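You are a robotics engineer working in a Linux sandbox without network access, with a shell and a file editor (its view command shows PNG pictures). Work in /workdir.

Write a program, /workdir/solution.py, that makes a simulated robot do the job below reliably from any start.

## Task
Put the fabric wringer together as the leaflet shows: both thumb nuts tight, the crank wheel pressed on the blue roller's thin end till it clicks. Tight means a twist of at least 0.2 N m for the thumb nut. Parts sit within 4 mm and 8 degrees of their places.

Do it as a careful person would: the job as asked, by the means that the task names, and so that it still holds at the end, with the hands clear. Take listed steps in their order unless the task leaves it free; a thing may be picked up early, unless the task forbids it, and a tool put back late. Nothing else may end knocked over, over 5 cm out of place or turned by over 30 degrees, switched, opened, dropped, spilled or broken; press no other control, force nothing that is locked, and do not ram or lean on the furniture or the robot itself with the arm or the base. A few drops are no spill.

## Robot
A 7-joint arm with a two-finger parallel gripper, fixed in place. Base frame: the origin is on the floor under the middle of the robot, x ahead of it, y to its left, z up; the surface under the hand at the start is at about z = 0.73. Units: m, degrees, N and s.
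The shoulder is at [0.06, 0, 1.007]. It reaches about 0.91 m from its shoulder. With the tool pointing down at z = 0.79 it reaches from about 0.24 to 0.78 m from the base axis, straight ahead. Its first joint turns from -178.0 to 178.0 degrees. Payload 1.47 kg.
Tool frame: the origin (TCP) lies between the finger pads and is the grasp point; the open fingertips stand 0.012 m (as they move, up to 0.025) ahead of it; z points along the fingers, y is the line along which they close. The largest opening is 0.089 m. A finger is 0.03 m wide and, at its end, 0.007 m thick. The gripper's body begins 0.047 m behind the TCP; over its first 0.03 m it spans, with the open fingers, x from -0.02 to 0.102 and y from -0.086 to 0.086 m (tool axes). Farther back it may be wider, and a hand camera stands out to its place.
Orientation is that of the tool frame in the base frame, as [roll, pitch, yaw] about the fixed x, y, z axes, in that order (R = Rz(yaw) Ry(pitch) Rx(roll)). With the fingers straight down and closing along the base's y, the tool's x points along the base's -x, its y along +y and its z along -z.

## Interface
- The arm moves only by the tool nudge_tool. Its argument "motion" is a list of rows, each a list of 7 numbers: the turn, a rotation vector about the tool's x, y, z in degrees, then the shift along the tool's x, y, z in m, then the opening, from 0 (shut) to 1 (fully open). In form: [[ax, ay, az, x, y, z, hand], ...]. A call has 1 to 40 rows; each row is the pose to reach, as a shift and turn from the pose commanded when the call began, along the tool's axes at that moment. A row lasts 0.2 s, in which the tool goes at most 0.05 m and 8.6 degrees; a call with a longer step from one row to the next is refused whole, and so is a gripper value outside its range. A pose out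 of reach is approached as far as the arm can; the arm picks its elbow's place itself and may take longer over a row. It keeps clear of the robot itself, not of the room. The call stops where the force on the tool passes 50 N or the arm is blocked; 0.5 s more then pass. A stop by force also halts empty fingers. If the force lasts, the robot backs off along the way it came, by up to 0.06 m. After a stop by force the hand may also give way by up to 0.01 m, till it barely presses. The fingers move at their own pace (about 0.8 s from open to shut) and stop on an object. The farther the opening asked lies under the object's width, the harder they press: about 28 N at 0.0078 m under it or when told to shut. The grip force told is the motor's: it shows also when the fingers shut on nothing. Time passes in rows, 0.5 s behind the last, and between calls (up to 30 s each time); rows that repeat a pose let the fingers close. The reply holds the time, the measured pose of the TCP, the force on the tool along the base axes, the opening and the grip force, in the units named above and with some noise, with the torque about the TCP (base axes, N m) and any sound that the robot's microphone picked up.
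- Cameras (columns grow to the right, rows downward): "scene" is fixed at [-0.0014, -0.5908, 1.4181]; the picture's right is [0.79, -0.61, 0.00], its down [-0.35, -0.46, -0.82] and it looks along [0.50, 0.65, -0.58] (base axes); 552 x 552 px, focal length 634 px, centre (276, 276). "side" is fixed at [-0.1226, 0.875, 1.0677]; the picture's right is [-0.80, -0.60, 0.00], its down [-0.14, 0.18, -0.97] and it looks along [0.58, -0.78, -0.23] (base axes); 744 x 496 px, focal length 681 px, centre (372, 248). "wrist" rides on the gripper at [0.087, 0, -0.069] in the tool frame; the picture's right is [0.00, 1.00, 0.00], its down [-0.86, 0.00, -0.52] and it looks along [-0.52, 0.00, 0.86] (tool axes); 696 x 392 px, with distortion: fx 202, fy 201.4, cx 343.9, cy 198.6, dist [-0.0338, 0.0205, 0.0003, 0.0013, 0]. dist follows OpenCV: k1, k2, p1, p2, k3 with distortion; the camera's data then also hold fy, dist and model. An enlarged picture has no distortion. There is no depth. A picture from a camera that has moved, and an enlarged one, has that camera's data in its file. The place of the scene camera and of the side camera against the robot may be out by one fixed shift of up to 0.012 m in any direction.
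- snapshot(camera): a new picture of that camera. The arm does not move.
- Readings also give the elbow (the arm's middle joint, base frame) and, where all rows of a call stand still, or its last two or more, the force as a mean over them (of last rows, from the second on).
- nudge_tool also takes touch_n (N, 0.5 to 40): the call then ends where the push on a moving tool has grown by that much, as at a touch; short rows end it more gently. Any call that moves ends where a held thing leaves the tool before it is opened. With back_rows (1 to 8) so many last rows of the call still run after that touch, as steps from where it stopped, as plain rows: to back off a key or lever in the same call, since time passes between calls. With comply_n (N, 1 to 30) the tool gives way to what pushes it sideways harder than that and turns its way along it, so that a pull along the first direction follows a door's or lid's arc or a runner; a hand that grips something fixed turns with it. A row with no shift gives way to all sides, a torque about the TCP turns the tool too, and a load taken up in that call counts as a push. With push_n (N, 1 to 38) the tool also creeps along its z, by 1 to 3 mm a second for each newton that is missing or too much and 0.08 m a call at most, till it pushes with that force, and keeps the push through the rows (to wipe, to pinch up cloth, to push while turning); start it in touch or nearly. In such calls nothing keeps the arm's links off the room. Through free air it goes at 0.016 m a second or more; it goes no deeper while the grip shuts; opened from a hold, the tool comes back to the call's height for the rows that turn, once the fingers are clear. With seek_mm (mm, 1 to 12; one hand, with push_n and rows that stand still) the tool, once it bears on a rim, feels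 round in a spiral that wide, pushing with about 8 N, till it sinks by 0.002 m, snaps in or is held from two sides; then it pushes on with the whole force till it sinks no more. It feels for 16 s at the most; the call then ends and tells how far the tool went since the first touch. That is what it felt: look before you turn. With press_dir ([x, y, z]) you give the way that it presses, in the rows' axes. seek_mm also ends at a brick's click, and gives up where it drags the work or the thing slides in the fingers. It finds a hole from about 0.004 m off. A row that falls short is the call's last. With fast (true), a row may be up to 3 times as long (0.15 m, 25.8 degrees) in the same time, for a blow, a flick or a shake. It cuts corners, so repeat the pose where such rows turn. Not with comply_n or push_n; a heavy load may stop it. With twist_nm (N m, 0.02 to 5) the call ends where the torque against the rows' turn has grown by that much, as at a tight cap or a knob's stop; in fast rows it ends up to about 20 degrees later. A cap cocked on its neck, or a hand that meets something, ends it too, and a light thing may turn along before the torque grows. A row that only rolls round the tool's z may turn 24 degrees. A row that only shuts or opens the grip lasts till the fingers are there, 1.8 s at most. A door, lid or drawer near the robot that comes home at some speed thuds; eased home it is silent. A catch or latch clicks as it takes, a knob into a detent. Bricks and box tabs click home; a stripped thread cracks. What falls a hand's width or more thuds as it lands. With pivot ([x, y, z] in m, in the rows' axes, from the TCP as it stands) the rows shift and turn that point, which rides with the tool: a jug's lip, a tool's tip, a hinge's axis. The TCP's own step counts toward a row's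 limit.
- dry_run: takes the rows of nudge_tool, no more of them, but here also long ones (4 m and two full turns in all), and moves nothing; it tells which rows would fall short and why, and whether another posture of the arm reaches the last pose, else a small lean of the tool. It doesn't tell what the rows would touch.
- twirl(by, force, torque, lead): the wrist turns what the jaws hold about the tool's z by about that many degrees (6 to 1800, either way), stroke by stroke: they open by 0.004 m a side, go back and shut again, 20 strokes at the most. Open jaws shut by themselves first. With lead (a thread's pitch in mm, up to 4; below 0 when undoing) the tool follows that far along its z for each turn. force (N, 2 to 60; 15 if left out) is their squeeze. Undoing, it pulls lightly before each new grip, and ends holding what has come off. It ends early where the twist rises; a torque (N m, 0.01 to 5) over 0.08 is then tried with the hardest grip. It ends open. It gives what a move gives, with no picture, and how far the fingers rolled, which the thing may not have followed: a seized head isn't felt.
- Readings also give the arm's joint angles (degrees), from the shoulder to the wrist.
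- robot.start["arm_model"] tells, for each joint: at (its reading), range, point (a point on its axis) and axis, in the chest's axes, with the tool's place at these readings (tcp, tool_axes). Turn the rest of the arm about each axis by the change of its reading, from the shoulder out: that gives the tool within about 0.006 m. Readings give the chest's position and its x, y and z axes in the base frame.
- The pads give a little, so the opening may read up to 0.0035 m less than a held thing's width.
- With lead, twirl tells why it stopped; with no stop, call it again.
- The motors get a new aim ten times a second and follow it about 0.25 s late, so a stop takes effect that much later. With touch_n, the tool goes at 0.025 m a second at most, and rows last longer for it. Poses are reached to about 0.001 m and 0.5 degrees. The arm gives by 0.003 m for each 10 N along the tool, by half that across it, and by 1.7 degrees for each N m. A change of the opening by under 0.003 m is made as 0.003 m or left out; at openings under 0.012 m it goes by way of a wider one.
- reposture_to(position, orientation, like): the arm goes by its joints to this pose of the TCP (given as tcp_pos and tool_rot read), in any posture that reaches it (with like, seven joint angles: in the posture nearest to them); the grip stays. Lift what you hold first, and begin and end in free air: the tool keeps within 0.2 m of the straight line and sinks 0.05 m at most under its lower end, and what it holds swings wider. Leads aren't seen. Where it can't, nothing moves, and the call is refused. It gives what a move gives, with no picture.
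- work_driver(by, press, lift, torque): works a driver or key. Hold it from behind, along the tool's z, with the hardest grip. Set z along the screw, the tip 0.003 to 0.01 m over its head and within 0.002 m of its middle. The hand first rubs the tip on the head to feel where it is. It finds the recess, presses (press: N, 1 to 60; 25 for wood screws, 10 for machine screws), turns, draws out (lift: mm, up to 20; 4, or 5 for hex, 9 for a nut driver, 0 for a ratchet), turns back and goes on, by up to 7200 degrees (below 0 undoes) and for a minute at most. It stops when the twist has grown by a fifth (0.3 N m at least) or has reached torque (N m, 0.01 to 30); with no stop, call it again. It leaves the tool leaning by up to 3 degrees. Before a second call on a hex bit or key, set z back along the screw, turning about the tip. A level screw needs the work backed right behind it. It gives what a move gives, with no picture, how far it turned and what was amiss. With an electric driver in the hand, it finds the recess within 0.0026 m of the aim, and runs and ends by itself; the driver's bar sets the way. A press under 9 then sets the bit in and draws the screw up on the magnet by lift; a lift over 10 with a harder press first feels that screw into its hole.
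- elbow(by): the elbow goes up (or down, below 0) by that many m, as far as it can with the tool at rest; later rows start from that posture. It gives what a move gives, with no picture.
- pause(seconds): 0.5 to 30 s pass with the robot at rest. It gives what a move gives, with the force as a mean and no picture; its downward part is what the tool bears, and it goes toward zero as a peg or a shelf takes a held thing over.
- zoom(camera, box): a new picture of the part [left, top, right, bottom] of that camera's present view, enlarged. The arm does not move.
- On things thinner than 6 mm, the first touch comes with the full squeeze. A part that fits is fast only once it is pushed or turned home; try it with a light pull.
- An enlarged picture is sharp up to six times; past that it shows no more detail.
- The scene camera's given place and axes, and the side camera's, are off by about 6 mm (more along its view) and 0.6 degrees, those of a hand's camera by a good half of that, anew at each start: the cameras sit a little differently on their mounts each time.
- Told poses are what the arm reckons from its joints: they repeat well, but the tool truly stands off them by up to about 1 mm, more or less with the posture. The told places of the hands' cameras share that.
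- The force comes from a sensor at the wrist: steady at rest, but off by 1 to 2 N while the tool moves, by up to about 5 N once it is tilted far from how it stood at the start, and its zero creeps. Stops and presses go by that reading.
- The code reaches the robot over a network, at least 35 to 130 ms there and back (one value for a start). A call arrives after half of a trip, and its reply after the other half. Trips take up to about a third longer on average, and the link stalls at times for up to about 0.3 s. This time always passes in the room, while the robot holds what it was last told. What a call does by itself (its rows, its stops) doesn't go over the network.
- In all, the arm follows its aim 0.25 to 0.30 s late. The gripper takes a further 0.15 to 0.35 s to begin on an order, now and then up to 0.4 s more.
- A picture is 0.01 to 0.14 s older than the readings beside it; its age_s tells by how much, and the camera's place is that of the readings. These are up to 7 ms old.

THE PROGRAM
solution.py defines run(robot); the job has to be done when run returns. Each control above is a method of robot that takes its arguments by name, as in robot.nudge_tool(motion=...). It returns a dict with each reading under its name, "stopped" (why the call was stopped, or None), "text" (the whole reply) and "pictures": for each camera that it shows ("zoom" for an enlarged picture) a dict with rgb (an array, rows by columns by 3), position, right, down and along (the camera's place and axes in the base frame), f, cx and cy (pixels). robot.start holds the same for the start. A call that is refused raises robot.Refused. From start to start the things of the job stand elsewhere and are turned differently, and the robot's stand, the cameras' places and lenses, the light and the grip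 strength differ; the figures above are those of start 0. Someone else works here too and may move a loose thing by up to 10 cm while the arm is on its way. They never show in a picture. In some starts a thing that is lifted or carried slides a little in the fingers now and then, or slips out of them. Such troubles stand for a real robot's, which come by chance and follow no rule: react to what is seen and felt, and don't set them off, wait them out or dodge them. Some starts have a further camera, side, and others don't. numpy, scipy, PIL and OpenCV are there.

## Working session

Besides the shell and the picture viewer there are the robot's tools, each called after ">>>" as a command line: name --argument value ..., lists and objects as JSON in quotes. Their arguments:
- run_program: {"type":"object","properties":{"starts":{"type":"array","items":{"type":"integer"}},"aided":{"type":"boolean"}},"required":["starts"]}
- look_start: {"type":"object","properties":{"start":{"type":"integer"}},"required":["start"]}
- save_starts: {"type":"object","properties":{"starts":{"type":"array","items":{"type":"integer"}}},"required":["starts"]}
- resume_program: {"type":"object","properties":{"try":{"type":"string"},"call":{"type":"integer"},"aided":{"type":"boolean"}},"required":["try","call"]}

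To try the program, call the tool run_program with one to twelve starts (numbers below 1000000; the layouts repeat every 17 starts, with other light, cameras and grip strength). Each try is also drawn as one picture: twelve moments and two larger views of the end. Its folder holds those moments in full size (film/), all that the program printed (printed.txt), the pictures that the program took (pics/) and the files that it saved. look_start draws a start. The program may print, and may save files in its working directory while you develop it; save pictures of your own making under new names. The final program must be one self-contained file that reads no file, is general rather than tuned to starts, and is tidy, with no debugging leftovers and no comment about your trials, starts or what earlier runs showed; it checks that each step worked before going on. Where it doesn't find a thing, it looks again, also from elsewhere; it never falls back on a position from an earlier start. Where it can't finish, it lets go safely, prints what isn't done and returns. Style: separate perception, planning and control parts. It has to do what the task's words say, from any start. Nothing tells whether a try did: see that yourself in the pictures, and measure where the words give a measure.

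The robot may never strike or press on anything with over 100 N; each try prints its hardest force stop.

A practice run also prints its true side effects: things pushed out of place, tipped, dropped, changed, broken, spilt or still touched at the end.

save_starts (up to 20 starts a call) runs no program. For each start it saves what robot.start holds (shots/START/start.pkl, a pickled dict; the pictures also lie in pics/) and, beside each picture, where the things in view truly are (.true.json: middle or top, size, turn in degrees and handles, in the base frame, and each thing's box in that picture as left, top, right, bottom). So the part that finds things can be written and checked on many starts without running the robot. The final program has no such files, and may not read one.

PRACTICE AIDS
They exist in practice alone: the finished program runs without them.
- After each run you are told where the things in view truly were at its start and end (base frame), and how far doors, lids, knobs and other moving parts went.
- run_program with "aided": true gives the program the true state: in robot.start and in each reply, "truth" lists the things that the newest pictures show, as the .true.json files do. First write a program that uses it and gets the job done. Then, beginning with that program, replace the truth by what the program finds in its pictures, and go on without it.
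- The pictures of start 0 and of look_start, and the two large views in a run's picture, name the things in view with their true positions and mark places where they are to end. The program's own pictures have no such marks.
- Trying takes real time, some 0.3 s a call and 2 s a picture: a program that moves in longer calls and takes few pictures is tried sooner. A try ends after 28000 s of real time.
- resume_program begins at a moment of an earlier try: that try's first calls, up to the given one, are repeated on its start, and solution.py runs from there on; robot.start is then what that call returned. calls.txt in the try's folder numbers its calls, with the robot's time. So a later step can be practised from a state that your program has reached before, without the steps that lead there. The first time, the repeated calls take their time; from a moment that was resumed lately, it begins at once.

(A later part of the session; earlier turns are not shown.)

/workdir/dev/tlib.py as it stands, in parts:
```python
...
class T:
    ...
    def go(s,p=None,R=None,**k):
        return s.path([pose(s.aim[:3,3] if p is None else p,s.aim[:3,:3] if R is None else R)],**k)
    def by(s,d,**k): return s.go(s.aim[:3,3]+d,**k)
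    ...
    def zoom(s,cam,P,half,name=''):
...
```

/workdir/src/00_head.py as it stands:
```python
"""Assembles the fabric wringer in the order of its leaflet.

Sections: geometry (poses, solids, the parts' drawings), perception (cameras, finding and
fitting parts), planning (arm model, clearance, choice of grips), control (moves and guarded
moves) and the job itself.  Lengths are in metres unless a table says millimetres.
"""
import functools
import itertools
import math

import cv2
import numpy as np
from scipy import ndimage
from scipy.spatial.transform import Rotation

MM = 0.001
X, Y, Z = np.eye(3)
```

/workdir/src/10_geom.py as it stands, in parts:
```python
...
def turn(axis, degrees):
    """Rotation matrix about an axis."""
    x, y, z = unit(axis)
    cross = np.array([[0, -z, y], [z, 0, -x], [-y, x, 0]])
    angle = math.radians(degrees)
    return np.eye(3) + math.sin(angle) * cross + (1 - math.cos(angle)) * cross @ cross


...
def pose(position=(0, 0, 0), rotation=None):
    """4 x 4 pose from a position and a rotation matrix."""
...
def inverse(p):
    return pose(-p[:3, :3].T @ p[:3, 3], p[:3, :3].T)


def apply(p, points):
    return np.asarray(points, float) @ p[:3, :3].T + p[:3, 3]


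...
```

```bash
cd /workdir && cat src/70_job* dev/debug.py dev/rv.py dev/q5.py dev/build.sh dev/lib.py; ls runs
```

```text
class Assembly:
    """Fits the parts one by one, checks each, and tries again after a setback."""

    TRIES = 8
    TAPS = np.array([(0, 0), (0, 0), (1, 0), (-1, 0), (0, 1), (0, -1), (1, 1), (-1, -1), (1, -1),
                     (-1, 1)]) * 0.9 * MM
    THREAD, PITCH_MM, TIGHT = 6 * MM, 1.0, 0.35

    def __init__(self, robot):
        self.arm = Arm(robot)
        self.bench = Bench(TABLE_HEIGHT)
        self.planner = Planner(Kinematics(robot.start), self.bench)
        self.hand = Hand(self.arm, self.planner)
        self.scout = Scout(self.hand, HandCamera(robot, self.arm.tool))
        self.plan, self.origin = None, None

    def persist(self, name, action):
        """Does a thing, anew after each setback, till it works or has failed too often."""
        for attempt in range(1, self.TRIES + 1):
            try:
                return action(attempt)
            except Setback as setback:
                print(f"{name}: {setback}")
                self.recover()
        raise Setback(f"{name}: given up")

    def recover(self):
        """Gets the hand clear, and takes note if it has lost its part."""
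        if self.hand.load and self.arm.width < self.hand.load.kind.across / 2:
            self.hand.load = None
        self.hand.rise()

    def get_ready(self, _):
        self.scout.calibrate(self.scout.find_frame())
        self.scout.touch_base()
        self.scout.survey(LONG_KINDS + SMALL_KINDS, least=3)
        self.bench.note_layout()

    # Taking and setting down

    def approach(self, item, plan):
        """Hovers over a part and looks.  Returns whether the plan still suits what it sees."""
        self.arm.opening = plan.opening
        self.hand.travel(self.hand.free_pose(shifted(plan.pick @ pose(-0.05 * Z), 0.025 * Z)))
        before = item.pose
        self.scout.confirm(item)
        distance, angle = gap_between(before, item.pose)
        plan.pick = item.pose @ inverse(before) @ plan.pick
        return distance < 8 * MM and angle < 7 and self.planner.suits(item, plan)

    def take(self, item, planning):
        """Picks a part up as a planning function says.  Returns whether there was a way."""
        for _ in range(4):
            plan = planning(item)
            if plan is None:
                return False
            if self.approach(item, plan):
                self.plan, self.origin = plan, plan.pick @ inverse(plan.grip.pose)
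                self.hand.pick(item, plan)
                return True
        raise Setback("the part doesn't keep still")

    def measure_load(self):
        load = self.hand.load
        view = self.scout.look(apply(self.arm.tool, load.surroundings(0.01)))
        self.hand.load = measure_load(view, load, self.arm.tool, self.hand.body())

    def set_down(self, goal):
        """Puts the part that is in the fingers down at a pose on the mat."""
        self.hand.travel(self.hand.free_pose(shifted(goal @ inverse(self.hand.load.pose), 0.04 * Z)))
        self.measure_load()
        load = self.hand.load
        tool = goal @ inverse(load.pose)
        self.hand.move(shifted(tool, self.arm.aim[2, 3] * Z - tool[2, 3] * Z), shifted(tool, 0.012 * Z))
        self.arm.feel(shifted(tool, -3 * MM * Z), 3, 0.002)
        self.bench.loose.append(Item(load.kind, goal))
        self.hand.let_go()

    def fetch(self, step):
        """Gets a part for the step into the fingers, held so that it can go into its place."""
        kind = step.kind
        for _ in range(5):
            if not any(item.kind is kind for item in self.bench.loose):
                self.scout.survey([kind], first=self.bench.on_mat(self.arm.tool)[:3, 3])
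            items = [item for item in self.bench.loose if item.kind is kind]
            if not items:
                raise Setback("it is nowhere to be seen")
            plans = {item: self.planner.plan_fitting(item, step) for item in items}
            item = min(items, key=lambda i: plans[i].cost - i.merit if plans[i] else np.inf)
            if self.take(item, lambda i: self.planner.plan_fitting(i, step)):
                return
            if kind in LONG_KINDS or not self.take(item, self.planner.plan_shifting):
                raise Setback("the hand can't get at it")
            self.set_down(self.plan.goal)
        raise Setback("it doesn't come to lie so that it can be fitted")

    # Fitting

    def tool_at(self, step, seat, rise):
        """The tool pose that holds the part that far out from its seat."""
        return self.bench.frame @ shifted(seat, rise * step.way) @ inverse(self.hand.load.pose)

    def rise_of(self, step, seat):
        """How far out from its seat the part in the fingers is."""
        where = inverse(self.bench.frame) @ self.arm.tool @ self.hand.load.pose
        return (where[:3, 3] - seat[:3, 3]) @ step.way

    def sight(self, step, seat):
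        """Measures the frame and the part in the fingers in one picture."""
        load = self.hand.load
        points = [apply(self.arm.tool, load.surroundings(0.01)),
                  Item(load.kind, self.bench.frame @ seat).surroundings(0.05)]
        view = self.scout.look(np.vstack(points))
        self.hand.load = measure_load(view, load, self.arm.tool, self.hand.body())
        if not self.scout.track_frame(view):
            self.scout.refind_frame()
            raise Setback("the frame has been moved")

    def line_up(self, step):
        """Brings the part to just before its entry.  Returns its seat and height of release."""
        load, grip = self.hand.load, self.plan.grip
        _, goal, drop = self.planner.best_put(None, load.kind, grip,
                                              [self.bench.frame @ s for s in step.seats], step.drops)
        if goal is None:
            raise Setback("the hand can't get it to its place")
        seat = inverse(self.bench.frame) @ goal
        start = max(step.entry, drop) + 0.012
        near = self.tool_at(step, seat, start)
        lowest = apply(near @ load.pose, load.kind.skin)[:, 2].min()
        top = self.bench.height + FRAME.solid.bounds[1, 2] + 0.015
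        self.hand.travel(self.hand.free_pose(shifted(near, max(0, top - lowest) * Z)))
        self.sight(step, seat)
        near = self.tool_at(step, seat, start)
        self.hand.move(shifted(near, max(0, self.arm.aim[2, 3] - near[2, 3]) * Z), near, stride=0.02)
        self.sight(step, seat)
        return seat, drop

    def enter(self, step, seat, stop):
        """Taps the part at its entry till it goes in, and lowers it to a height over its seat."""
        across = np.cross(step.way, Y), Y
        for number, tap in enumerate(self.TAPS):
            aimed = shifted(seat, tap @ across)
            self.hand.move(self.tool_at(step, aimed, max(step.entry, stop) + 4 * MM), stride=0.005)
            if number:
                self.sight(step, seat)
                self.hand.move(self.tool_at(step, aimed, max(step.entry, stop) + 4 * MM))
            force, torque = self.arm.force, self.arm.torque
            inside = max(step.entry - 5 * MM, stop - 1.5 * MM)
            touched = self.arm.feel(self.tool_at(step, aimed, inside), 2.5, 0.002)
            if inside > stop:
                if touched or np.linalg.norm(self.arm.torque - torque) > 0.15:
                    continue
                end = stop - 1.5 * MM * (stop == 0 or step.kind is NUT)
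                self.arm.feel(self.tool_at(step, aimed, end), 4, 0.004)
            if self.rise_of(step, seat) < stop + (1.2 if step.kind is SPRING else 2) * MM:
                return
        raise Setback("it doesn't go into its place")

    def tighten(self, seat):
        """Turns the nut that sits on its stud down till it is tight."""
        self.hand.load = None
        self.arm.set_opening(NUT.across + 8 * MM)
        grip = pose(apply(self.bench.frame @ seat, self.THREAD * Z), turn(Z, heading(self.arm.aim[:3, 0])))
        self.hand.move(grip @ pose(self.plan.grip.pose[:3, 3], downward(0)))
        start = self.arm.tool[2, 3]
        for _ in range(5):
            if self.arm.twirl(1080, self.PITCH_MM, self.TIGHT):
                if start - self.arm.tool[2, 3] < self.THREAD / 2:
                    raise Setback("it binds before it is down")
                return
        raise Setback("it doesn't come tight")

    def press_on(self, step, seat):
        """Pushes the wheel onto the roller's thin end till it clicks."""
        self.arm.sounds.clear()
        for number, tap in enumerate(self.TAPS):
            aimed = shifted(seat, tap @ (Z, Y))
            self.hand.move(self.tool_at(step, aimed, step.entry + 5 * MM), stride=0.005)
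            self.arm.feel(self.tool_at(step, aimed, step.entry - 8 * MM), 4, 0.002)
            if self.rise_of(step, seat) > step.entry - 6.5 * MM and not self.arm.sounds:
                continue
            for newtons in (4, 6, 6, 6, 6):
                if not any("snap" in sound for sound in self.arm.sounds):
                    self.arm.feel(self.tool_at(step, aimed, -6 * MM), newtons, 0.002)
            self.hand.move(self.tool_at(step, aimed, 0), stride=0.002)
            if any("snap" in sound for sound in self.arm.sounds):
                return
        raise Setback("it doesn't click")

    def check(self, step):
        """Looks whether the part sits in its place; if it lies near it, it counts as loose."""
        seat = step.seats[0]
        seen = self.scout.sight_fitted(step, seat)
        if seen is None:
            raise Setback("it isn't in its place")
        where = seen.nearest_likeness(self.bench.frame @ seat)
        distance, angle = gap_between(self.bench.frame @ seat, where)
        if distance > 3 * MM or angle > (2.5 if step.kind in LONG_KINDS else 7):
            self.bench.loose.append(seen)
            raise Setback("it doesn't sit right")
        self.bench.fitted.append((step.kind, seat))

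    def fit(self, step, attempt):
        if self.hand.load and attempt % 3 == 0:
            self.set_down(self.origin)
        if not self.hand.load:
            self.fetch(step)
        seat, drop = self.line_up(step)
        if step.kind is WHEEL:
            self.press_on(step, seat)
        elif step.kind is NUT:
            self.enter(step, seat, self.THREAD)
            self.tighten(seat)
        else:
            self.enter(step, seat, drop)
        self.hand.let_go()
        self.check(step)

    def withdraw(self):
        """Sets down what is still in the fingers and takes the hand away."""
        if self.hand.load:
            self.set_down(self.origin)
        self.hand.rise()
        self.hand.travel(self.hand.aloft(self.arm.aim))


def run(robot):
    assembly = Assembly(robot)
    try:
        assembly.persist("frame", assembly.get_ready)
        for step in LEAFLET:
            assembly.persist(step.kind.name, functools.partial(assembly.fit, step))
        print("The wringer is assembled.")
    except Setback:
        missing = LEAFLET[len(assembly.bench.fitted):]
        print("Not fitted:", ", ".join(step.kind.name for step in missing))
    try:
        assembly.withdraw()
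    except Setback as setback:
        print(f"Withdrawing: {setback}")


# ---------------- development logging ----------------
import time as _time, pickle as _pickle, traceback as _tb, sys as _sys, os as _os
np.set_printoptions(precision=1,suppress=True,linewidth=200)
class _D: log=None; n=0; A=None; truth=None; views=[]; t=0; robot=None
def L(*a): print(f'{_D.n} {_D.t:.0f}s',*a,file=_D.log,flush=True)
_KIND={'wringer frame':FRAME,'drip pan':PAN,'blue drive roller':BLUE_ROLLER,'white roller':WHITE_ROLLER,'top bar':BAR,'brass bearing':BEARING,'pressure block':BLOCK,'red spring':SPRING,'guide rod':ROD,'thumb nut':NUT,'crank wheel':WHEEL}
class _Robot:
    def __init__(s,r): s.r=r; s.start=r.start; s.Refused=r.Refused
    def __getattr__(s,name):
        def call(**k):
            r=getattr(s.r,name)(**k); _D.n+=1; _D.t=r.get('time_s',_D.t)
            if name=='zoom':
                if 'truth' in r: _D.truth=r['truth'] if isinstance(r['truth'],list) else r['truth']['things']
                z=r['pictures']['zoom']; A=_D.A
                _D.views.append(dict(n=_D.n,pic={q:z[q] for q in z if q!='rgb'},tool=A.arm.tool,width=A.arm.width,mount=A.scout.camera.mount,balance=A.scout.camera.balance,frame=A.bench.frame,height=A.bench.height,
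                  fitted=[(q.name,p) for q,p in A.bench.fitted],loose=[(i.kind.name,i.pose,i.merit) for i in A.bench.loose],load=A.hand.load and (A.hand.load.kind.name,A.hand.load.pose),truth=_D.truth,by=_sys._getframe(3).f_code.co_name))
            odd=[l for l in r.get('text','').split('\n') if l.startswith('heard') or 'out of reach' in l]
            if (r.get('stopped') and 'as much as was asked' not in r['stopped']) or (odd and name!='dry_run'): L('  !',name,r.get('stopped'),*odd)
            if name=='dry_run' and 'every row is in reach' not in r['text']: L('  dry',r['text'][:160])
            return r
        return call
def _true(kind,near):
    c=[t for t in _D.truth or [] if _KIND.get(t['name']) is kind]
    if not c: return ''
    t=min(c,key=lambda t:np.linalg.norm(t['centre']-near)); return f"true{(t['centre']-near)*1e3} tilt{t['tilt']}"
def _wrap(cls,name,after=None,before=None):
    f=getattr(cls,name) if cls else globals()[name]
    def g(*a,**k):
        b=before(*a,**k) if before else None
        r=f(*a,**k)
        if after: after(r,b,*a,**k)
        return r
    setattr(cls,name,g) if cls else globals().__setitem__(name,g)
def _d(a,b): m=inverse(a)@b; return f'{m[:3,3]*1e3}{rotation_vector(m[:3,:3])}'
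def _tilt(T): return round(angle_between(T[:3,2],-Z))
def _fr(s):
    p=inverse(_D.A.bench.frame)@s.tool if _D.A.bench.frame is not None else s.tool
    return p[:3,3]*1e3
_wrap(Scout,'calibrate',lambda r,b,s,f:L('calib',_d(np.eye(4),s.camera.mount),s.bench.frame[:3,3]*1e3))
_wrap(Scout,'touch_base',lambda r,b,s:L('touch',_d(np.eye(4),s.camera.mount),s.bench.frame[:3,3]*1e3))
_wrap(Scout,'survey',lambda r,b,s,*a,**k:L('survey',*[f'{i.kind.name.split()[-1]}{i.merit*100:.0f}' for i in s.bench.loose]))
_wrap(Scout,'confirm',lambda r,b,s,i:L(' confirm',i.kind.name,f'pic{len(_D.views)-1}',_d(b,i.pose),'up',round(i.pose[2,2],2),'z',round((i.pose[2,3]-s.bench.height)*1e3,1),_true(i.kind,i.middle)),lambda s,i:i.pose)
_wrap(None,'find',lambda r,b,v,kinds,*a,**k:L('  find',*[f'{i.kind.name.split()[-1]}{i.merit*100:.0f}' for i in r]))
_wrap(None,'measure_load',lambda r,b,v,l,*a:L('  load',f'pic{len(_D.views)-1}',round(r.merit,2),_d(pose(.015*Z),r.pose@inverse(l.pose)@pose(.015*Z))))
_refine=refine
def refine(item,*a,**k):
    r=_refine(item,*a,**k); _D.last=r; return r
_wrap(Scout,'track_frame',lambda r,b,s,v:L('  frame',f'pic{len(_D.views)-1}',round(_D.last.merit,2),_d(b,_D.last.pose)),lambda s,v:s.bench.frame)
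_wrap(Scout,'sight_fitted',lambda r,b,s,st,seat:L(' fitted',st.kind.name,r and (round(r.merit,2),_d(s.bench.frame@pose(seat[:3,3]),r.nearest_likeness(s.bench.frame@seat)@inverse(pose(rotation=seat[:3,:3])))),_true(st.kind,apply(s.bench.frame@seat,st.kind.solid.middle))))
_wrap(Arm,'feel',lambda r,b,s,t,*a:L('  feel',r,'from',b[0],'at',_fr(s),'off',_D.A.bench.frame[:3,:3].T@(s.tool[:3,3]-t[:3,3])*1e3,'F',s.force-b[1],'T',np.round((s.torque-b[2])*100),'w',s.width),lambda s,t,*a:(_D.A.bench.frame[:3,:3].T@(s.tool[:3,3]-s.aim[:3,3])*1e3,s.force,s.torque))
_wrap(Arm,'twirl',lambda r,b,s,*a:L('  twirl',r,_fr(s),s.text.split('fingers rolled')[-1][:30].replace('\n',' ')))
_wrap(Arm,'reposture',lambda r,b,s,*a:L('  reposture',s.joints))
_wrap(Hand,'pick',None,lambda s,i,p:L(' pick',i.kind.name,'cost',round(p.cost,1),'tilt',_tilt(p.pick),_tilt(p.goal@p.grip.pose),'drop',round(p.drop*1e3),'open',round(p.opening*1e3),s.arm.joints.round()))
_wrap(Assembly,'fit',None,lambda s,st,n:L('STEP',st.kind.name,n))
_wrap(Assembly,'recover',None,lambda s:L('SETBACK',_sys.exc_info()[1],[f.name for f in _tb.extract_tb(_sys.exc_info()[2]) if f.name!='g'][1:]))
_init=Assembly.__init__
def _i(s,r): _init(s,r); _D.A=s
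Assembly.__init__=_i
_run=run
def run(robot):
    _D.log=open('log.txt','w'); t0=_time.time()
    try: _run(_Robot(robot))
    finally:
        _pickle.dump(_D.views,open('views.pkl','wb')); print('real',round(_time.time()-t0),'cpu',round(_time.process_time()))
exec(open('/workdir/dev/lib.py').read())
NAMED={k.name:k for k in [FRAME]+LONG_KINDS+SMALL_KINDS}
class Run:
    def __init__(s,name):
        s.d=glob.glob(f'/workdir/runs/{name}*')[0]; s.V=pickle.load(open(s.d+'/views.pkl','rb')); s.files=sorted(glob.glob(s.d+'/pics/*_zoom.png'),key=lambda f:int(f.split('/')[-1].split('_')[0]))
    def view(s,i):
        z=s.V[i]; return View({**z['pic'],'rgb':cv2.imread(s.files[i])[:,:,::-1].copy()},z['mount'],z['balance'])
    def hand(s,i): return hand_solid(round(s.V[i]['width'],4)),s.V[i]['tool']
    def fitted(s,i): return [(NAMED[n].room,s.V[i]['frame']@p) for n,p in s.V[i]['fitted']]
    def load(s,i): z=s.V[i]['load']; return z and Item(NAMED[z[0]],z[1])
def crop(im,v,P,half,size=348):
    c=v.project(P); h=half*v.scale(P); k=size/(2*h)
    return cv2.warpAffine(im,np.array([[k,0,size/2-k*(c[0]-.5)],[0,k,size/2-k*(c[1]-.5)]]),(size,size),flags=cv2.INTER_CUBIC),lambda p:(p-c)*k+size/2
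def closeup(v,P,half,sightings,size=348,gain=1.6):
    im,f=crop(np.clip(v.rgb[:,:,::-1]*float(gain),0,255).astype(np.uint8),v,P,half,size)
    for s,col in zip(sightings,[(255,0,255),(0,255,255),(255,255,0)]):
        for p in f(s.trace()[1]): cv2.circle(im,(int(p[0]),int(p[1])),1,col,-1)
    return im
exec(open('/workdir/dev/rv.py').read())
import re
R=Run('016'); lines=open(R.d+'/log.txt').read().split('\n'); pts=[]
num=lambda s:np.array(s.split(),float)
pic=None
for l in lines:
    m=re.search(r'load pic(\d+)',l)
    if m: pic=int(m[1])
    if 'STEP' in l: kind=l.split('STEP ')[1]
    m=re.search(r'feel (\w+) from \[(.*?)\] at \[(.*?)\] off \[(.*?)\]',l)
    if m and ('bearing' in kind or 'block' in kind) and 150<num(m[3])[2]<170:
        z=R.V[pic+1]
        pts.append((kind[:3],m[1]=='False',num(m[3]),num(m[2]),num(m[4]),pic))
# part position relative to the seat, using the next view's stored load and frame
for k,ok,at,fr,off,pic in pts[:60]:
    z=R.V[pic+1]; L=z['load']
    if not L: z=R.V[pic]; L=z['load']
    T=inverse(z['frame'])@R.V[pic]['tool']; T[:3,3]=at*MM; P=T@L[1]
    rv=rotation_vector(P[:3,:3]@(np.eye(3) if P[0,0]>0 else turn(Z,180)))
    print(k,'OK ' if ok else '-  ',(P[:3,3]*1e3-[np.sign(at[0])*105,0,134]).round(1),rv.round(1),end=' | ' if pts.index((k,ok,at,fr,off,pic))%2==0 else '\n') if 0 else print(k,'OK' if ok else '- ',(P[:3,3]*1e3-[np.sign(at[0])*105,0,134]).round(1),rv.round(1))
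cd /workdir; if [ "$1" = clean ]; then cat src/*.py > solution.py; else cat src/*.py dev/debug.py $1 > solution.py; fi; python -m py_compile solution.py && rm -rf __pycache__
import sys,glob,time,pickle,json; sys.path.insert(0,'/workdir/dev')
for _f in sorted(glob.glob('/workdir/src/*.py')): exec(compile(open(_f).read(),_f,'exec'))
from data import *
np.set_printoptions(precision=2,suppress=True,linewidth=170)
KIND={'wringer frame':FRAME,'drip pan':PAN,'blue drive roller':BLUE_ROLLER,'white roller':WHITE_ROLLER,'top bar':BAR,'brass bearing':BEARING,'pressure block':BLOCK,'red spring':SPRING,'guide rod':ROD,'thumb nut':NUT,'crank wheel':WHEEL}
def truepose(t):
    k=KIND[t['name']]
    if k in(BLUE_ROLLER,WHITE_ROLLER,ROD): R=turn(Z,t['yaw']+90)@turn(Y,90)
    else: R=turn(Z,t['yaw'])
    mid=k.solid.middle.copy()
    if k is FRAME: mid[2]=0.08
    return pose(np.array(t['centre'])-R@mid,R)
def overlay(view,sightings,gain=1.2):
    im=np.clip(view.rgb[:,:,::-1]*float(gain),0,255).astype(np.uint8).copy()
    for s in sightings:
        for p in s.trace()[1]:
            x,y=int(p[0]),int(p[1])
            if 1<=x<im.shape[1] and 0<=y<im.shape[0]: im[y,x]=(255,0,255); im[y,x-1]=(255,255,255)
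    return im
def sheet(ims,cols,out='/workdir/dev/m.png',scale=1):
    if scale!=1: ims=[cv2.resize(i,None,fx=scale,fy=scale,interpolation=cv2.INTER_AREA) for i in ims]
    H=max(i.shape[0] for i in ims); W=max(i.shape[1] for i in ims); M=np.zeros(((len(ims)+cols-1)//cols*H,cols*W,3),np.uint8)
    for k,i in enumerate(ims): M[k//cols*H:k//cols*H+i.shape[0],k%cols*W:k%cols*W+i.shape[1]]=i if i.ndim==3 else i[...,None]
    cv2.imwrite(out,M)
def label(im,t): cv2.putText(im,str(t),(3,14),0,.5,(255,255,0),1); return im
002_start0
003_start0
004_start0
005_start0
006_start0
007_start0
008_start0
009_start0
010_start0
011_start0
012_start14
012_start7
013_start0
013_start1
013_start2
013_start3
013_start4
013_start5
013_start6
013_start8
014_start10
014_start11
014_start12
014_start13
014_start15
014_start16
014_start9
015_start5
016_start0
```

```bash
cd /workdir && ls runs/016_start0 | head -20; ls runs/016_start0/film | head -20; sed -i 's/^pic=None/pic=None; kind=""/' dev/q5.py; OMP_NUM_THREADS=1 python dev/q5.py; cat dev/tlib.py dev/t2.py
```

```text
calls.txt
film
film.png
log.txt
pics
printed.txt
solution.py
views.pkl
00_0s.png
01_55s.png
02_93s.png
03_153s.png
04_239s.png
05_369s.png
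06_507s.png
07_697s.png
08_858s.png
09_1058s.png
10_1243s.png
11_1470s.png
bea -  [ 0.4  0.2 -2.9] [ 0.8 -0.3 -0. ]
bea -  [ 0.5 -1.6 -3.1] [-3.  -0.1  0.6]
bea -  [-0.3  0.4 -2.1] [ 0.5 -0.6  0.1]
bea -  [ 1.3 -0.2 -2.7] [-0.5 -1.4  0.1]
bea -  [ 0.5  1.9 -1.7] [ 3.1 -0.2  0.2]
bea OK [ 0.1 -0.8 -5.2] [-0.1 -0.   0.2]
bea -  [ 0.   0.4 -1.3] [ 0.3 -0.  -0.2]
bea -  [ 0.6  0.1 -1. ] [-0.1 -0.  -0.3]
bea -  [-0.7 -0.2 -1. ] [ 0.2 -0.1  0.4]
bea -  [ 0.9 -0.  -1.1] [-0.3  0.1 -0.2]
bea -  [ 0.4  0.2 -0.6] [-1.   0.  -0.1]
bea -  [ 0.4  0.3 -2. ] [ 1.9 -0.  -0.1]
bea -  [-0.1 -0.  -0.4] [-2.  -0.2 -0.2]
bea -  [ 0.6 -0.9 -2.3] [ 1.1 -0.  -0.2]
bea -  [-0.4 -1.7 -2.6] [-0.  -0.2 -0. ]
bea -  [ 1.4  0.2 -0.2] [-0.5 -0.1 -0.1]
bea -  [ 0.4 -0.8 -1.8] [-0.3  0.1 -0.1]
bea -  [ 0.2 -1.3 -2.1] [-0.6  0.1  0. ]
bea -  [-1.   0.  -1.7] [ 0.9  0.1 -0.1]
bea -  [ 0.1 -0.9 -1.9] [-1.1 -0.  -0.1]
bea -  [ 0.3  1.  -0.6] [ 0.6 -0.2 -0.1]
bea OK [ 0.6 -1.5 -5.5] [ 0.2  0.1 -0.1]
pre -  [ 0.2 -0.6 -2.8] [-0.1  0.1 -0.1]
pre -  [-0.   0.6 -2.4] [ 1.2  0.1 -0.3]
pre -  [-0.5  0.2 -2.2] [-0.3 -0.1 -0.4]
pre -  [ 1.  -0.4 -2.7] [-0.5  0.1  0.3]
pre -  [ 0.1  1.3 -1.8] [-0.3 -0.2 -0.2]
pre -  [ 1.  -1.3 -3.3] [-1.3 -0.3 -0.2]
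pre -  [-0.5  2.  -1.9] [ 1.  -0.3 -0.1]
pre -  [ 1.  -0.8 -2.7] [-0.2  0.1 -0.3]
pre -  [-0.3 -2.1 -3.5] [-1.2  0.1 -0.1]
pre -  [ 1.3  1.1 -2. ] [ 0.2  0.1 -0.2]
pre -  [ 0.4  0.3 -1.8] [-0.5 -0.1  0.1]
pre -  [ 0.5  1.3 -1.8] [1.4 0.1 0.1]
pre -  [-0.4 -0.8 -2.5] [-0.7 -0.2  0.2]
pre -  [ 1.3 -0.3 -2.6] [ 0.3 -0.   0.3]
pre -  [ 1.   1.  -1.4] [0.  0.1 0.3]
pre -  [ 0.3 -1.3 -4. ] [0.2 0.2 0.3]
pre -  [-0.   0.8 -1.7] [-0.6 -0.3  0.2]
pre -  [ 0.5 -0.8 -3. ] [ 0.6 -0.1  0.4]
pre -  [-0.  -0.9 -3.4] [ 0.4 -0.4 -0.4]
pre -  [ 1.2  1.3 -1.4] [-0.   0.1  0.1]
pre -  [ 0.6 -0.  -2.5] [-0.1 -0.  -0.1]
pre -  [ 0.8 -2.2 -3.2] [-3.   0.2 -0.3]
pre -  [-0.6  1.2 -2.6] [ 3.2 -0.1 -0.2]
pre -  [ 1.   0.5 -2.6] [ 0.9 -0.1 -0.3]
pre -  [ 0.7 -0.2 -1.9] [-1.   0.   0.1]
pre -  [ 0.9 -1.2 -3.8] [ 0.2 -0.   0.2]
pre -  [-0.3  0.8 -1.5] [-0.5 -0.2  0.1]
pre -  [ 1.3 -0.6 -2.9] [1.1 0.  0.1]
pre -  [ 0.  -0.5 -3.6] [ 1.1 -0.1  0.1]
pre -  [ 1.4  0.4 -1.8] [-0.3 -0.1  0.1]
pre -  [ 0.5  0.1 -2.6] [ 0.1 -0.1  0.2]
pre -  [ 0.6 -0.3 -2.8] [ 0.2 -0.1  0.2]
pre -  [-0.4  0.4 -2.5] [0.4 0.  0.1]
pre -  [ 1.5 -0.1 -2. ] [-0.2  0.   0.4]
pre -  [ 1.   0.8 -1.6] [ 0.5 -0.1 -0.1]
pre -  [-0.  -1.8 -3.6] [-1.  -0.1 -0.3]
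pre -  [ 0.  -0.1 -2.2] [ 0.  -0.3 -0. ]
pre -  [ 1.6 -1.1 -3.3] [-0.2 -0.6  0.1]
import pickle
def down(yaw,pitch=0,roll=0): return turn(Z,yaw)@turn(X,180)@turn(Y,pitch)@turn(X,roll)
def tip(w): return 0.012+math.sqrt(0.055**2-(0.035465-(0.0889-w)/2)**2)-0.042039
class T:
    def __init__(s,robot):
        s.r=robot; s.n=0; s.up(robot.start); s.aim=s.tool.copy(); s.hand=min(1,s.w/0.0888); s.log=[]; s.quiet=3
    def up(s,r):
        s.last=r; s.n+=1; s.tool=pose(r['tcp_pos'],Rotation.from_euler('xyz',r['tool_rot'],degrees=True).as_matrix()); s.w=r['grip_width']; s.F=np.array(r.get('mean force') or r['ft_force']); return r
    def say(s,tag,r):
        extra=[l for l in r['text'].split('\n') if not any(l.startswith(k) for k in ('time_s','tcp_pos','tool_rot','ft_force','wrist_t','grip','joint','elbow','chest','mean force','truth'))]
        ex=' | '.join(l for l in extra if not l.startswith(('stopped in row','stops so far')) and l.strip())
        st=(r['stopped'] or '').replace('the force on the tool changed by as much as was asked','TOUCH').split('; the commanded')[0].replace('stopped in ','')
        if s.quiet and not st and not ex and np.linalg.norm(s.F)<s.quiet and tag.startswith('go'): return
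        p=(apply(inverse(F),s.tool[:3,3])*1000).round(1).tolist()
        print(tag.split(' [')[0],p,'F',s.F.round(1).tolist(),'T',r['wrist_torque'],'w',r['grip_width'],round(r['gripper_force']),st[:200],ex[:400],'#',s.n)
    def path(s,poses,w=None,step=0.04,ang=8,hold=0,tag='go',**k):
        if w is not None: s.hand=float(np.clip(w/0.0888,0,1))
        P=[]; a=s.aim
        for b in poses:
            d,g=gap_between(a,b); n=max(1,math.ceil(max(d/step,g/ang)-1e-6)); rv=rotation_vector(a[:3,:3].T@b[:3,:3])
            P+=[pose(a[:3,3]+(b[:3,3]-a[:3,3])*i/n,a[:3,:3]@Rotation.from_rotvec(rv*i/n,degrees=True).as_matrix()) for i in range(1,n+1)]; a=b
        P+=[P[-1]]*hold
        while P:
            Q,P=P[:40],P[40:]
            rows=[[*map(float,rotation_vector(m[:3,:3])),*map(float,m[:3,3]),s.hand] for m in (inverse(s.aim)@p for p in Q)]
            r=s.up(s.r.nudge_tool(motion=rows,**k)); s.say(f'{tag} {np.round(Q[-1][:3,3],4).tolist()} {k or ""}',r)
            if r['stopped'] or any(x in k for x in('push_n','comply_n')): s.aim=s.tool.copy(); break
            s.aim=Q[-1].copy()
        return r
    def go(s,p=None,R=None,**k):
        return s.path([pose(s.aim[:3,3] if p is None else p,s.aim[:3,:3] if R is None else R)],**k)
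    def by(s,d,**k): return s.go(s.aim[:3,3]+d,**k)
    def grip(s,w): return s.go(w=w,tag='grip')
    def sync(s):
        e=s.tool[:3,3]-s.aim[:3,3]; s.aim[:3,3]+=e-np.clip(e,-.0005,.0005)
    def pause(s,t=0.6):
        r=s.up(s.r.pause(seconds=t)); s.say('pause',r); return r
    def rep(s,p,R,like=None):
        k={} if like is None else dict(like=[float(v) for v in like])
        r=s.up(s.r.reposture_to(position=[float(v) for v in p],orientation=[float(v) for v in Rotation.from_matrix(R).as_euler('xyz',degrees=True)],**k))
        s.say('rep',r); s.aim=pose(p,R); return r
    def zoom(s,cam,P,half,name=''):
        if cam=='wrist':
            c=np.array([[0,1,0],[-.8564,0,-.5165],[-.5165,0,.8564]])@(apply(inverse(s.tool),P)-[0.087,0,-0.069]); f,cx,cy,W,H=202,344,198,696,392
        else:
            z=pickle.load(open('/workdir/shots/%d/start.pkl'%START,'rb'))['pictures'][cam] if cam not in s.r.start.get('pictures',{}) else s.r.start['pictures'][cam]
            c=np.array([z['right'],z['down'],z['along']])@(np.array(P)-z['position']); f,cx,cy=z['f'],z['cx'],z['cy']; H,W=z['rgb'].shape[:2]
        u=cx+f*c[0]/c[2]; v=cy+f*c[1]/c[2]; h=min(max(f*half/c[2],H/12),H/2-1); w=h*W/H
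        l=min(max(u-w,0),W-2*w); t=min(max(v-h,0),H-2*h)
        r=s.r.zoom(camera=cam,box=[float(x) for x in(l,t,l+2*w,t+2*h)]); z=r['pictures']['zoom']
        s.log.append((name,s.tool[:3,3].copy(),s.tool[:3,:3].copy(),z)); cv2.imwrite(f'z{len(s.log)-1:02d}_{name}.png',z['rgb'][:,:,::-1])
        s.n+=1; return r
    def where(s,name,near,cam='scene'):
        r=s.r.snapshot(camera=cam); s.n+=1; L=r['truth'] if isinstance(r['truth'],list) else r['truth']['things']
        t=min((t for t in L if name in t['name']),key=lambda t:np.linalg.norm(np.array(t['centre'][:2])-near[:2])); print('   AT',t['name'],t['centre'],t['yaw'],t['tilt']); return t
    def truth(s,r,names):
        for t in r.get('truth',[]) if isinstance(r.get('truth'),list) else r.get('truth',{}).get('things',[]):
            if any(n in t['name'] for n in names): print('   TRUE',t['name'],t['centre'],t['yaw'],t['tilt'],t['foot_top_z'])
    def done(s):
        pickle.dump(s.log,open('log.pkl','wb')); print('.'*2500)
START=0
def run(robot):
    x=T(robot)
    try: job(x)
    finally: x.done()
F=pose([0.4985,0.102,0.739],turn(Z,-90))
def fp(a,b,c): return apply(F,np.array([a,b,c])*MM)
def pick(x,P,R,w,z,wo=0.014):
    x.go([*x.aim[:2,3],0.98]); x.go([*P[:2],0.98],R,w=w+wo); x.go([*P[:2],z+0.02]); x.go([*P[:2],z],touch_n=4,step=0.005); x.grip(0); r=x.go([*P[:2],0.98],step=0.03); x.pause()
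    return x.w>0.005
def insert(x,a,b,z0,z1,zok):
    for k,d in enumerate([(0,0),(1,0),(-1,0),(0,1),(0,-1),(1,1),(-1,-1),(1,-1),(-1,1)]):
        x.go(fp(a+.8*d[0],b+.8*d[1],z0)); x.go(fp(a+.8*d[0],b+.8*d[1],z1),touch_n=5,step=0.005)
        if x.tool[2,3]<0.739+zok*MM: return True
def job(x):
    P=np.array([0.402,0.242])
    while not pick(x,P,down(x.where('bearing',P,'side')['yaw']+90-180*0),0.021,0.739+0.010+0.025): P=np.array(x.where('bearing',P,'side')['centre'][:2])
    x.go(fp(-105,0,240),down(0)); insert(x,-105,0,175,115,120); x.grip(0.032); x.by([0,0,0.12])
    x.truth(x.zoom('side',fp(-105,0,60),0.07,'bearing'),['bearing','frame','pan'])
    for name,P,z in (('blue',(0.489,0.407-0.02),52.5),('white',(0.561,0.407-0.02),88.5)):
        pick(x,np.array(P),down(90),0.036,0.764+0.012,0.012)
        x.zoom('side',x.tool[:3,3],0.12,name)
        x.go(fp(20,0,240)); insert(x,20,0,160,z+5,z+20); x.pause(); x.grip(0.05); x.by([0,0,0.18])
        x.truth(x.zoom('side',fp(0,0,60),0.12,name),[name,'frame'])
    for (bx,by,yaw),e in (((0.393,0.116,-91),-1),((0.28,0.197,60),1)):
        pick(x,np.array([bx,by]),down(wrap(2*(yaw+90))/2),0.021,0.739+0.008+0.025)
        x.go(fp(e*105,0,240),down(0)); x.go(fp(e*105,0,175)); x.zoom('wrist',fp(e*105,0,135),0.03,'block')
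        insert(x,e*105,0,173,120,140); x.pause(); x.grip(0.030); x.by([0,0,0.11])
        x.truth(x.zoom('side' if e<0 else 'scene',fp(e*105,0,110),0.05,'block'),['block','frame'])
    for P,e in (((0.293,0.111),-1),((0.482,-0.05),1)):
        pick(x,np.array(P),down(0 if e<0 else 90),0.014,0.739+0.015+0.025)
        x.go(fp(e*105,0,240),down(0)); x.go(fp(e*105,0,180)); x.zoom('wrist',fp(e*105,0,135),0.03,'spring')
        insert(x,e*105,0,180,150,163); x.pause(); x.grip(0.024); x.by([0,0,0.08])
        x.truth(x.zoom('side' if e<0 else 'scene',fp(e*105,0,120),0.04,'spring'),['spring','frame'])
    pick(x,np.array([0.389,0.407]),down(90),0.056,0.739+0.002+tip(0.056))
    x.go(fp(0,0,240)); x.go(fp(0,0,190)); x.zoom('wrist',fp(-105,-17,160),0.03,'bar')
    insert(x,0,0,188,150,165); x.pause(); x.grip(0.07); x.by([0,0,0.08])
    x.truth(x.zoom('side',fp(-50,0,120),0.08,'bar'),['bar','frame'])
```

View /workdir/start0/pics/000_scene.png

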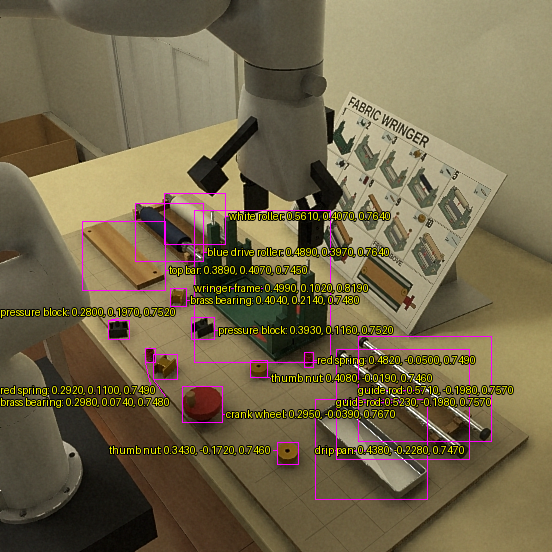

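```bash
cd /workdir && grep -n "STEP" runs/016_start0/log.txt | head -40; grep -n -A22 "STEP bearing 1" runs/016_start0/log.txt | head -34 | cut -c1-200; sed -n 60,75p runs/016_start0/calls.txt | cut -c1-160
```

```text
35:53 85s STEP drip pan 1
47:75 121s STEP bearing 1
75:116 172s STEP bearing 1
113:167 236s STEP bearing 2
137:201 272s STEP blue roller 1
150:222 304s STEP white roller 1
163:243 336s STEP pressure block 1
201:294 401s STEP pressure block 2
235:338 447s STEP pressure block 3
275:397 517s STEP pressure block 4
308:443 565s STEP pressure block 1
346:496 633s STEP pressure block 2
380:540 678s STEP pressure block 3
420:601 755s STEP pressure block 4
454:645 800s STEP pressure block 5
488:689 846s STEP pressure block 6
526:750 926s STEP spring 1
572:809 997s STEP spring 2
616:863 1053s STEP spring 3
620:868 1062s STEP spring 4
636:891 1089s STEP spring 1
639:895 1102s STEP spring 2
653:929 1154s STEP spring 3
667:963 1206s STEP spring 4
681:997 1258s STEP spring 5
695:1031 1311s STEP spring 6
709:1065 1363s STEP spring 7
723:1099 1414s STEP spring 8
47:75 121s STEP bearing 1
48-78 126s   find bearing96
49-78 126s  confirm bearing pic21 [ 0.2 -0.3  0.3][-0.8  0.6  1.2] up 1.0 z 0.0 true[0.8 0.1 1.2] tilt0
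50-78 126s  pick bearing cost 1.9 tilt 0 0 drop 60 open 28 [-15. -39.  37. 168.  30.  50. -27.]
51-80 130s   feel False from [ 0.3 -0.1 -0.2] at [  28.4 -201.3   28.4] off [-0.   0.1  0.3] F [-0.2 -0.1 -0.1] T [ 1. -5.  0.] w 0.0284
52-85 137s   load pic22 0.92 [-0.6  0.5  0.5][-0.  -0.4 -0.4]
53-85 137s   frame pic22 0.82 [0.  0.2 0.7][ 0.  0. -0.]
54-87 139s   load pic23 0.96 [0.4 0.1 0.3][-0.2  0.7  0.3]
55-87 139s   frame pic23 0.75 [ 0.1 -0.1 -0.2][0. 0. 0.]
56-89 142s   feel True from [-0.1  0.1 -0.3] at [104.8   0.2 159.4] off [ 0.2 -0.2  2.1] F [-0.3 -0.1  0.5] T [2. 2. 1.] w 0.0211
57-91 143s   load pic24 0.87 [ 0.5 -0.3 -0.3][ 0.  -2.9 -0.7]
58-91 143s   frame pic24 0.76 [-0.   0.1 -0. ][0. 0. 0.]
59-93 146s   feel True from [ 0.3 -0.  -0.1] at [105.2  -1.  158.9] off [ 0.4 -0.1  2. ] F [-0.4  0.   0.4] T [0. 2. 1.] w 0.0211
60-95 148s   load pic25 0.93 [ 0.   0.2 -0.2][-0.5  0.6 -0. ]
61-95 148s   frame pic25 0.76 [ 0.  -0.2 -0.1][ 0.  0. -0.]
62-97 151s   feel True from [0.6 0.8 0.2] at [104.1  -0.6 159.6] off [0.3 0.2 2.8] F [-0.2 -0.4  0. ] T [ 0. -2.  0.] w 0.0211
63-99 152s   load pic26 0.92 [ 0.1 -0.1 -0. ][-1.2 -0.4 -0. ]
64-99 152s   frame pic26 0.71 [-0.2  0.3  0.4][ 0.  0. -0.]
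65-101 155s   feel True from [-0.3 -0.1  0.1] at [105.7  -1.  159. ] off [-0.3 -0.1  2.3] F [-0.5  0.2  0.4] T [-3.  1.  0.] w 0.0211
66-103 156s   load pic27 0.91 [-0.4  0.1  0.2][-0.1  3.2 -0.1]
67-103 156s   frame pic27 0.67 [ 0.   0.2 -0.2][0. 0. 0.]
68-105 159s   feel True from [0.2 0.5 0.3] at [105.5   0.7 160.2] off [ 0.4 -0.5  3.2] F [-0.4  0.1  1. ] T [ 0.  4. -1.] w 0.0211
69-107 160s   load pic28 0.86 [ 0.2  0.1 -0.2][-0.3 -0.3 -0.2]
--
75:116 172s STEP bearing 1
76-119 180s   find bearing97
77-119 180s  confirm bearing pic30 [ 1.   0.  -0.4][ 0.9 -1.1 -0.2] up 1.0 z -0.0 true[-0.  -0.4  1.2] tilt0
78-119 180s  pick bearing cost 2.7 tilt 15 15 drop 50 open 37 [-30. -22.  66. 154.  52.  28. 127.]
79-121 183s   feel False from [-0.1  0.4 -0.3] at [-106.9  -99.4   30. ] off [ 0.7  0.3 -0.5] F [0.  0.  0.4] T [-1.  3.  0.] w 0.0372
80-126 192s   load pic31 0.94 [-1.1  0.3 -0.2][ 0.4 -2.3  0.5]
81-126 192s   frame pic31 0.86 [ 0.2 -0.8 -0.6][0. 0. 0.]
82-128 194s   load pic32 0.95 [-0.1 -0.2  0.2][0.  0.6 0. ]
83-128 194s   frame pic32 0.79 [-0.  -0.  -0.1][0.  0.  0.1]
84-130 197s   feel True from [ 0.6  0.2 -0.2] at [-105.2    6.6  162.8] off [0.  0.2 3.7] F [-0.6  0.1  0.6] T [1. 2. 0.] w 0.0211
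60 99.9 s nudge_tool
61 101.3 s nudge_tool
62 101.5 s dry_run
63 107.3 s nudge_tool
64 108.9 s nudge_tool
65 109.0 s zoom
66 112.2 s nudge_tool
67 112.3 s zoom
68 113.7 s nudge_tool
69 115.6 s nudge_tool
70 116.8 s nudge_tool
71 118.1 s nudge_tool
72 118.9 s nudge_tool
73 119.0 s dry_run
74 121.1 s nudge_tool
75 121.2 s zoom
```

```bash
cd /workdir && cat > dev/t7.py <<'EOF'
F=pose([0.4985,0.102,0.739],turn(Z,-90))
def fp(a,b,c): return apply(F,np.array([a,b,c])*MM)
def job(x):
    x.hand=0; x.quiet=99
    p=apply(inverse(F),x.tool[:3,3])*1000; print(p); a,b=p[:2]
    def trial(dx,dy,mode):
        x.go(fp(a+dx,b+dy,166),step=0.005,hold=1); s=apply(inverse(F),x.tool[:3,3])*1000-[a,b,0]; f0=x.F; t=x.last['time_s']
        import io,contextlib
        with contextlib.redirect_stdout(io.StringIO()):
            if mode=='touch': r=x.go(fp(a+dx,b+dy,150),touch_n=10,step=0.002)
            if mode=='plain': r=x.go(fp(a+dx,b+dy,156),step=0.002,hold=2)
            if mode=='comply': r=x.go(fp(a+dx,b+dy,152),step=0.002,comply_n=1.5,touch_n=10)
        e=apply(inverse(F),x.tool[:3,3])*1000-[a,b,0]
        print(mode,dx,dy,s.round(1).tolist(),'->',e.round(1).tolist(),'F',(F[:3,:3].T@(x.F-f0)).round(1).tolist(),'T',(F[:3,:3].T@r['wrist_torque']).round(2).tolist(),(r['stopped'] or '')[:12],round(r['time_s']-t,1))
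        x.by([0,0,0.739+0.168-x.aim[2,3]],step=0.005)
    for d in [(0,0),(0,-.5),(0,.5),(0,-1),(0,1),(.5,0),(-.5,0),(1,0),(-1,0),(0,-1.5),(0,1.5),(1.5,0),(-1.5,0),(0,2),(0,-2),(2,0),(-2,0)]: trial(*d,'touch')
    x.zoom('wrist',x.tool[:3,3]-[0,0,0.02],0.03,'after')
EOF
cat src/00_head.py src/10_geom.py dev/tlib.py dev/t7.py > solution.py
```

```text
(no output)
```

>>> resume_program --try "016_start0" --call 87 --aided true

```text
start 0: the program crashed; ended at 139 s after 0 calls; force stops 0; side effects: wr bearing2 is still touched; picture: runs/017_start0/film.png
truly, at the start (base frame, m): wringer frame middle [0.499, 0.102, 0.819], turned -90.0 degrees; drip pan middle [0.438, -0.228, 0.747], turned -90.0 degrees; blue drive roller middle [0.489, 0.397, 0.764], turned 180.0 degrees; white roller middle [0.561, 0.407, 0.764], turned 180.0 degrees; top bar middle [0.389, 0.407, 0.745], turned -90.0 degrees; brass bearing middle [0.404, 0.214, 0.748], turned -45.0 degrees; pressure block middle [0.28, 0.197, 0.752], turned 60.0 degrees; red spring middle [0.292, 0.11, 0.749], turned -168.0 degrees; guide rod middle [0.523, -0.198, 0.757], turned 0.0 degrees; brass bearing middle [0.298, 0.074, 0.748], turned -68.0 degrees; pressure block middle [0.393, 0.116, 0.752], turned -91.0 degrees; red spring middle [0.482, -0.05, 0.749], turned -165.0 degrees; guide rod middle [0.571, -0.198, 0.757], turned 0.0 degrees; thumb nut middle [0.408, -0.019, 0.746], turned -84.0 degrees; thumb nut middle [0.343, -0.172, 0.746], turned -90.0 degrees; crank wheel middle [0.295, -0.039, 0.767], turned -177.0 degrees
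truly, at the end (base frame, m): wringer frame middle [0.499, 0.102, 0.819], turned -90.0 degrees; drip pan middle [0.499, 0.102, 0.76], turned 90.0 degrees; blue drive roller middle [0.489, 0.397, 0.764], turned 180.0 degrees; white roller middle [0.561, 0.407, 0.764], turned 180.0 degrees; top bar middle [0.389, 0.407, 0.745], turned -90.0 degrees; brass bearing middle [0.404, 0.214, 0.748], turned -45.0 degrees; pressure block middle [0.28, 0.197, 0.752], turned 60.0 degrees; red spring middle [0.292, 0.11, 0.749], turned -168.0 degrees; guide rod middle [0.523, -0.198, 0.757], turned 0.0 degrees; brass bearing middle [0.5, -0.003, 0.894], turned -90.0 degrees; pressure block middle [0.393, 0.116, 0.752], turned -91.0 degrees; red spring middle [0.482, -0.05, 0.749], turned -165.0 degrees; guide rod middle [0.571, -0.198, 0.757], turned 0.0 degrees; thumb nut middle [0.408, -0.019, 0.746], turned -84.0 degrees; thumb nut middle [0.343, -0.172, 0.746], turned -90.0 degrees; crank wheel middle [0.295, -0.039, 0.767], turned -177.0 degrees
Traceback (most recent call last):
KeyError: 'run'
```

```bash
cd /workdir && cat > dev/trun.py <<'EOF'
START=0
def run(robot):
    x=T(robot)
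    try: job(x)
    finally: pickle.dump(x.log,open('log.pkl','wb'))
EOF
cat src/00_head.py src/10_geom.py dev/tlib.py dev/trun.py dev/t7.py > solution.py
```

```text
(no output)
```

>>> resume_program --try "016_start0" --call 87 --aided true

```text
start 0: the program ran to its end; ended at 212 s after 52 calls; force stops 0; side effects: wr bearing2 is still touched; picture: runs/018_start0/film.png
truly, at the start (base frame, m): wringer frame middle [0.499, 0.102, 0.819], turned -90.0 degrees; drip pan middle [0.438, -0.228, 0.747], turned -90.0 degrees; blue drive roller middle [0.489, 0.397, 0.764], turned 180.0 degrees; white roller middle [0.561, 0.407, 0.764], turned 180.0 degrees; top bar middle [0.389, 0.407, 0.745], turned -90.0 degrees; brass bearing middle [0.404, 0.214, 0.748], turned -45.0 degrees; pressure block middle [0.28, 0.197, 0.752], turned 60.0 degrees; red spring middle [0.292, 0.11, 0.749], turned -168.0 degrees; guide rod middle [0.523, -0.198, 0.757], turned 0.0 degrees; brass bearing middle [0.298, 0.074, 0.748], turned -68.0 degrees; pressure block middle [0.393, 0.116, 0.752], turned -91.0 degrees; red spring middle [0.482, -0.05, 0.749], turned -165.0 degrees; guide rod middle [0.571, -0.198, 0.757], turned 0.0 degrees; thumb nut middle [0.408, -0.019, 0.746], turned -84.0 degrees; thumb nut middle [0.343, -0.172, 0.746], turned -90.0 degrees; crank wheel middle [0.295, -0.039, 0.767], turned -177.0 degrees
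truly, at the end (base frame, m): wringer frame middle [0.499, 0.102, 0.819], turned -90.0 degrees; drip pan middle [0.499, 0.102, 0.76], turned 90.0 degrees; blue drive roller middle [0.489, 0.397, 0.764], turned 180.0 degrees; white roller middle [0.561, 0.407, 0.764], turned 180.0 degrees; top bar middle [0.389, 0.407, 0.745], turned -90.0 degrees; brass bearing middle [0.404, 0.214, 0.748], turned -45.0 degrees; pressure block middle [0.28, 0.197, 0.752], turned 60.0 degrees; red spring middle [0.292, 0.11, 0.749], turned -168.0 degrees; guide rod middle [0.523, -0.198, 0.757], turned 0.0 degrees; brass bearing middle [0.499, -0.002, 0.89], turned -90.0 degrees; pressure block middle [0.393, 0.116, 0.752], turned -91.0 degrees; red spring middle [0.482, -0.05, 0.749], turned -165.0 degrees; guide rod middle [0.571, -0.198, 0.757], turned 0.0 degrees; thumb nut middle [0.408, -0.019, 0.746], turned -84.0 degrees; thumb nut middle [0.343, -0.172, 0.746], turned -90.0 degrees; crank wheel middle [0.295, -0.039, 0.767], turned -177.0 degrees
[104.9   0.4 172.4]
touch 0 0 [0.1, 0.3, 166.9] -> [0.1, 0.3, 158.6] F [-0.0, -0.9, 0.8] T [0.03, -0.03, 0.0] stopped in r 2.1
touch 0 -0.5 [0.3, -0.6, 166.0] -> [0.0, -0.7, 157.4] F [-0.1, -0.4, -0.1] T [0.02, -0.03, 0.0] stopped in r 2.2
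touch 0 0.5 [-0.2, 0.9, 166.1] -> [0.3, -0.1, 158.2] F [0.3, -0.8, 0.6] T [0.04, -0.03, 0.0] stopped in r 2.1
touch 0 -1 [-0.6, -0.1, 165.6] -> [-0.3, -0.2, 158.1] F [0.2, -0.9, 0.6] T [0.06, -0.04, 0.0] stopped in r 2.2
touch 0 1 [0.3, 0.6, 165.7] -> [0.4, 0.5, 158.8] F [-0.1, -0.4, 0.2] T [0.02, -0.02, 0.0] stopped in r 2.1
touch 0.5 0 [0.0, 1.0, 166.3] -> [0.2, 0.1, 158.7] F [0.3, -1.1, 0.8] T [0.05, -0.01, 0.0] stopped in r 2.1
touch -0.5 0 [0.0, 0.4, 166.1] -> [-0.3, 0.0, 158.2] F [0.5, -0.7, 0.3] T [0.01, 0.02, 0.0] stopped in r 2.1
touch 1 0 [0.5, 0.0, 165.9] -> [0.7, 0.0, 158.3] F [-0.0, -0.8, 0.5] T [0.01, -0.03, 0.0] stopped in r 2.1
touch -1 0 [-0.9, 0.4, 166.5] -> [-0.8, 0.1, 158.6] F [0.2, -0.4, 0.8] T [-0.01, -0.02, 0.0] stopped in r 2.0
touch 0 -1.5 [0.1, -0.8, 166.1] -> [-0.2, -1.0, 150.3] F [-0.1, 0.2, -0.1] T [0.02, -0.03, -0.01]  2.3
touch 0 1.5 [-0.6, 1.3, 165.8] -> [-0.1, 2.7, 159.9] F [-0.0, -0.2, 1.0] T [0.05, -0.07, 0.0] stopped in r 2.0
touch 1.5 0 [1.4, -0.9, 165.9] -> [0.7, -0.6, 157.2] F [-0.3, -0.3, 0.2] T [-0.02, -0.01, 0.01] stopped in r 2.2
touch -1.5 0 [-0.8, -0.3, 166.5] -> [-0.5, -0.2, 157.9] F [0.8, -0.4, 1.1] T [-0.0, -0.04, 0.0] stopped in r 2.2
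touch 0 2 [-0.2, 2.1, 165.8] -> [-0.1, 3.0, 159.9] F [-0.2, 0.3, 0.6] T [0.02, -0.09, -0.01] stopped in r 2.0
touch 0 -2 [0.1, -3.1, 166.1] -> [-0.4, -2.0, 151.0] F [0.1, 2.8, 1.4] T [0.07, -0.04, 0.02]  2.2
touch 2 0 [2.1, -0.7, 165.5] -> [0.8, -0.3, 157.8] F [-0.5, -0.7, 1.3] T [0.05, -0.04, -0.01] stopped in r 2.1
touch -2 0 [-1.4, -0.9, 166.3] -> [-0.6, -0.4, 150.1] F [2.3, -1.3, 1.4] T [-0.02, -0.1, 0.04]  2.2
```

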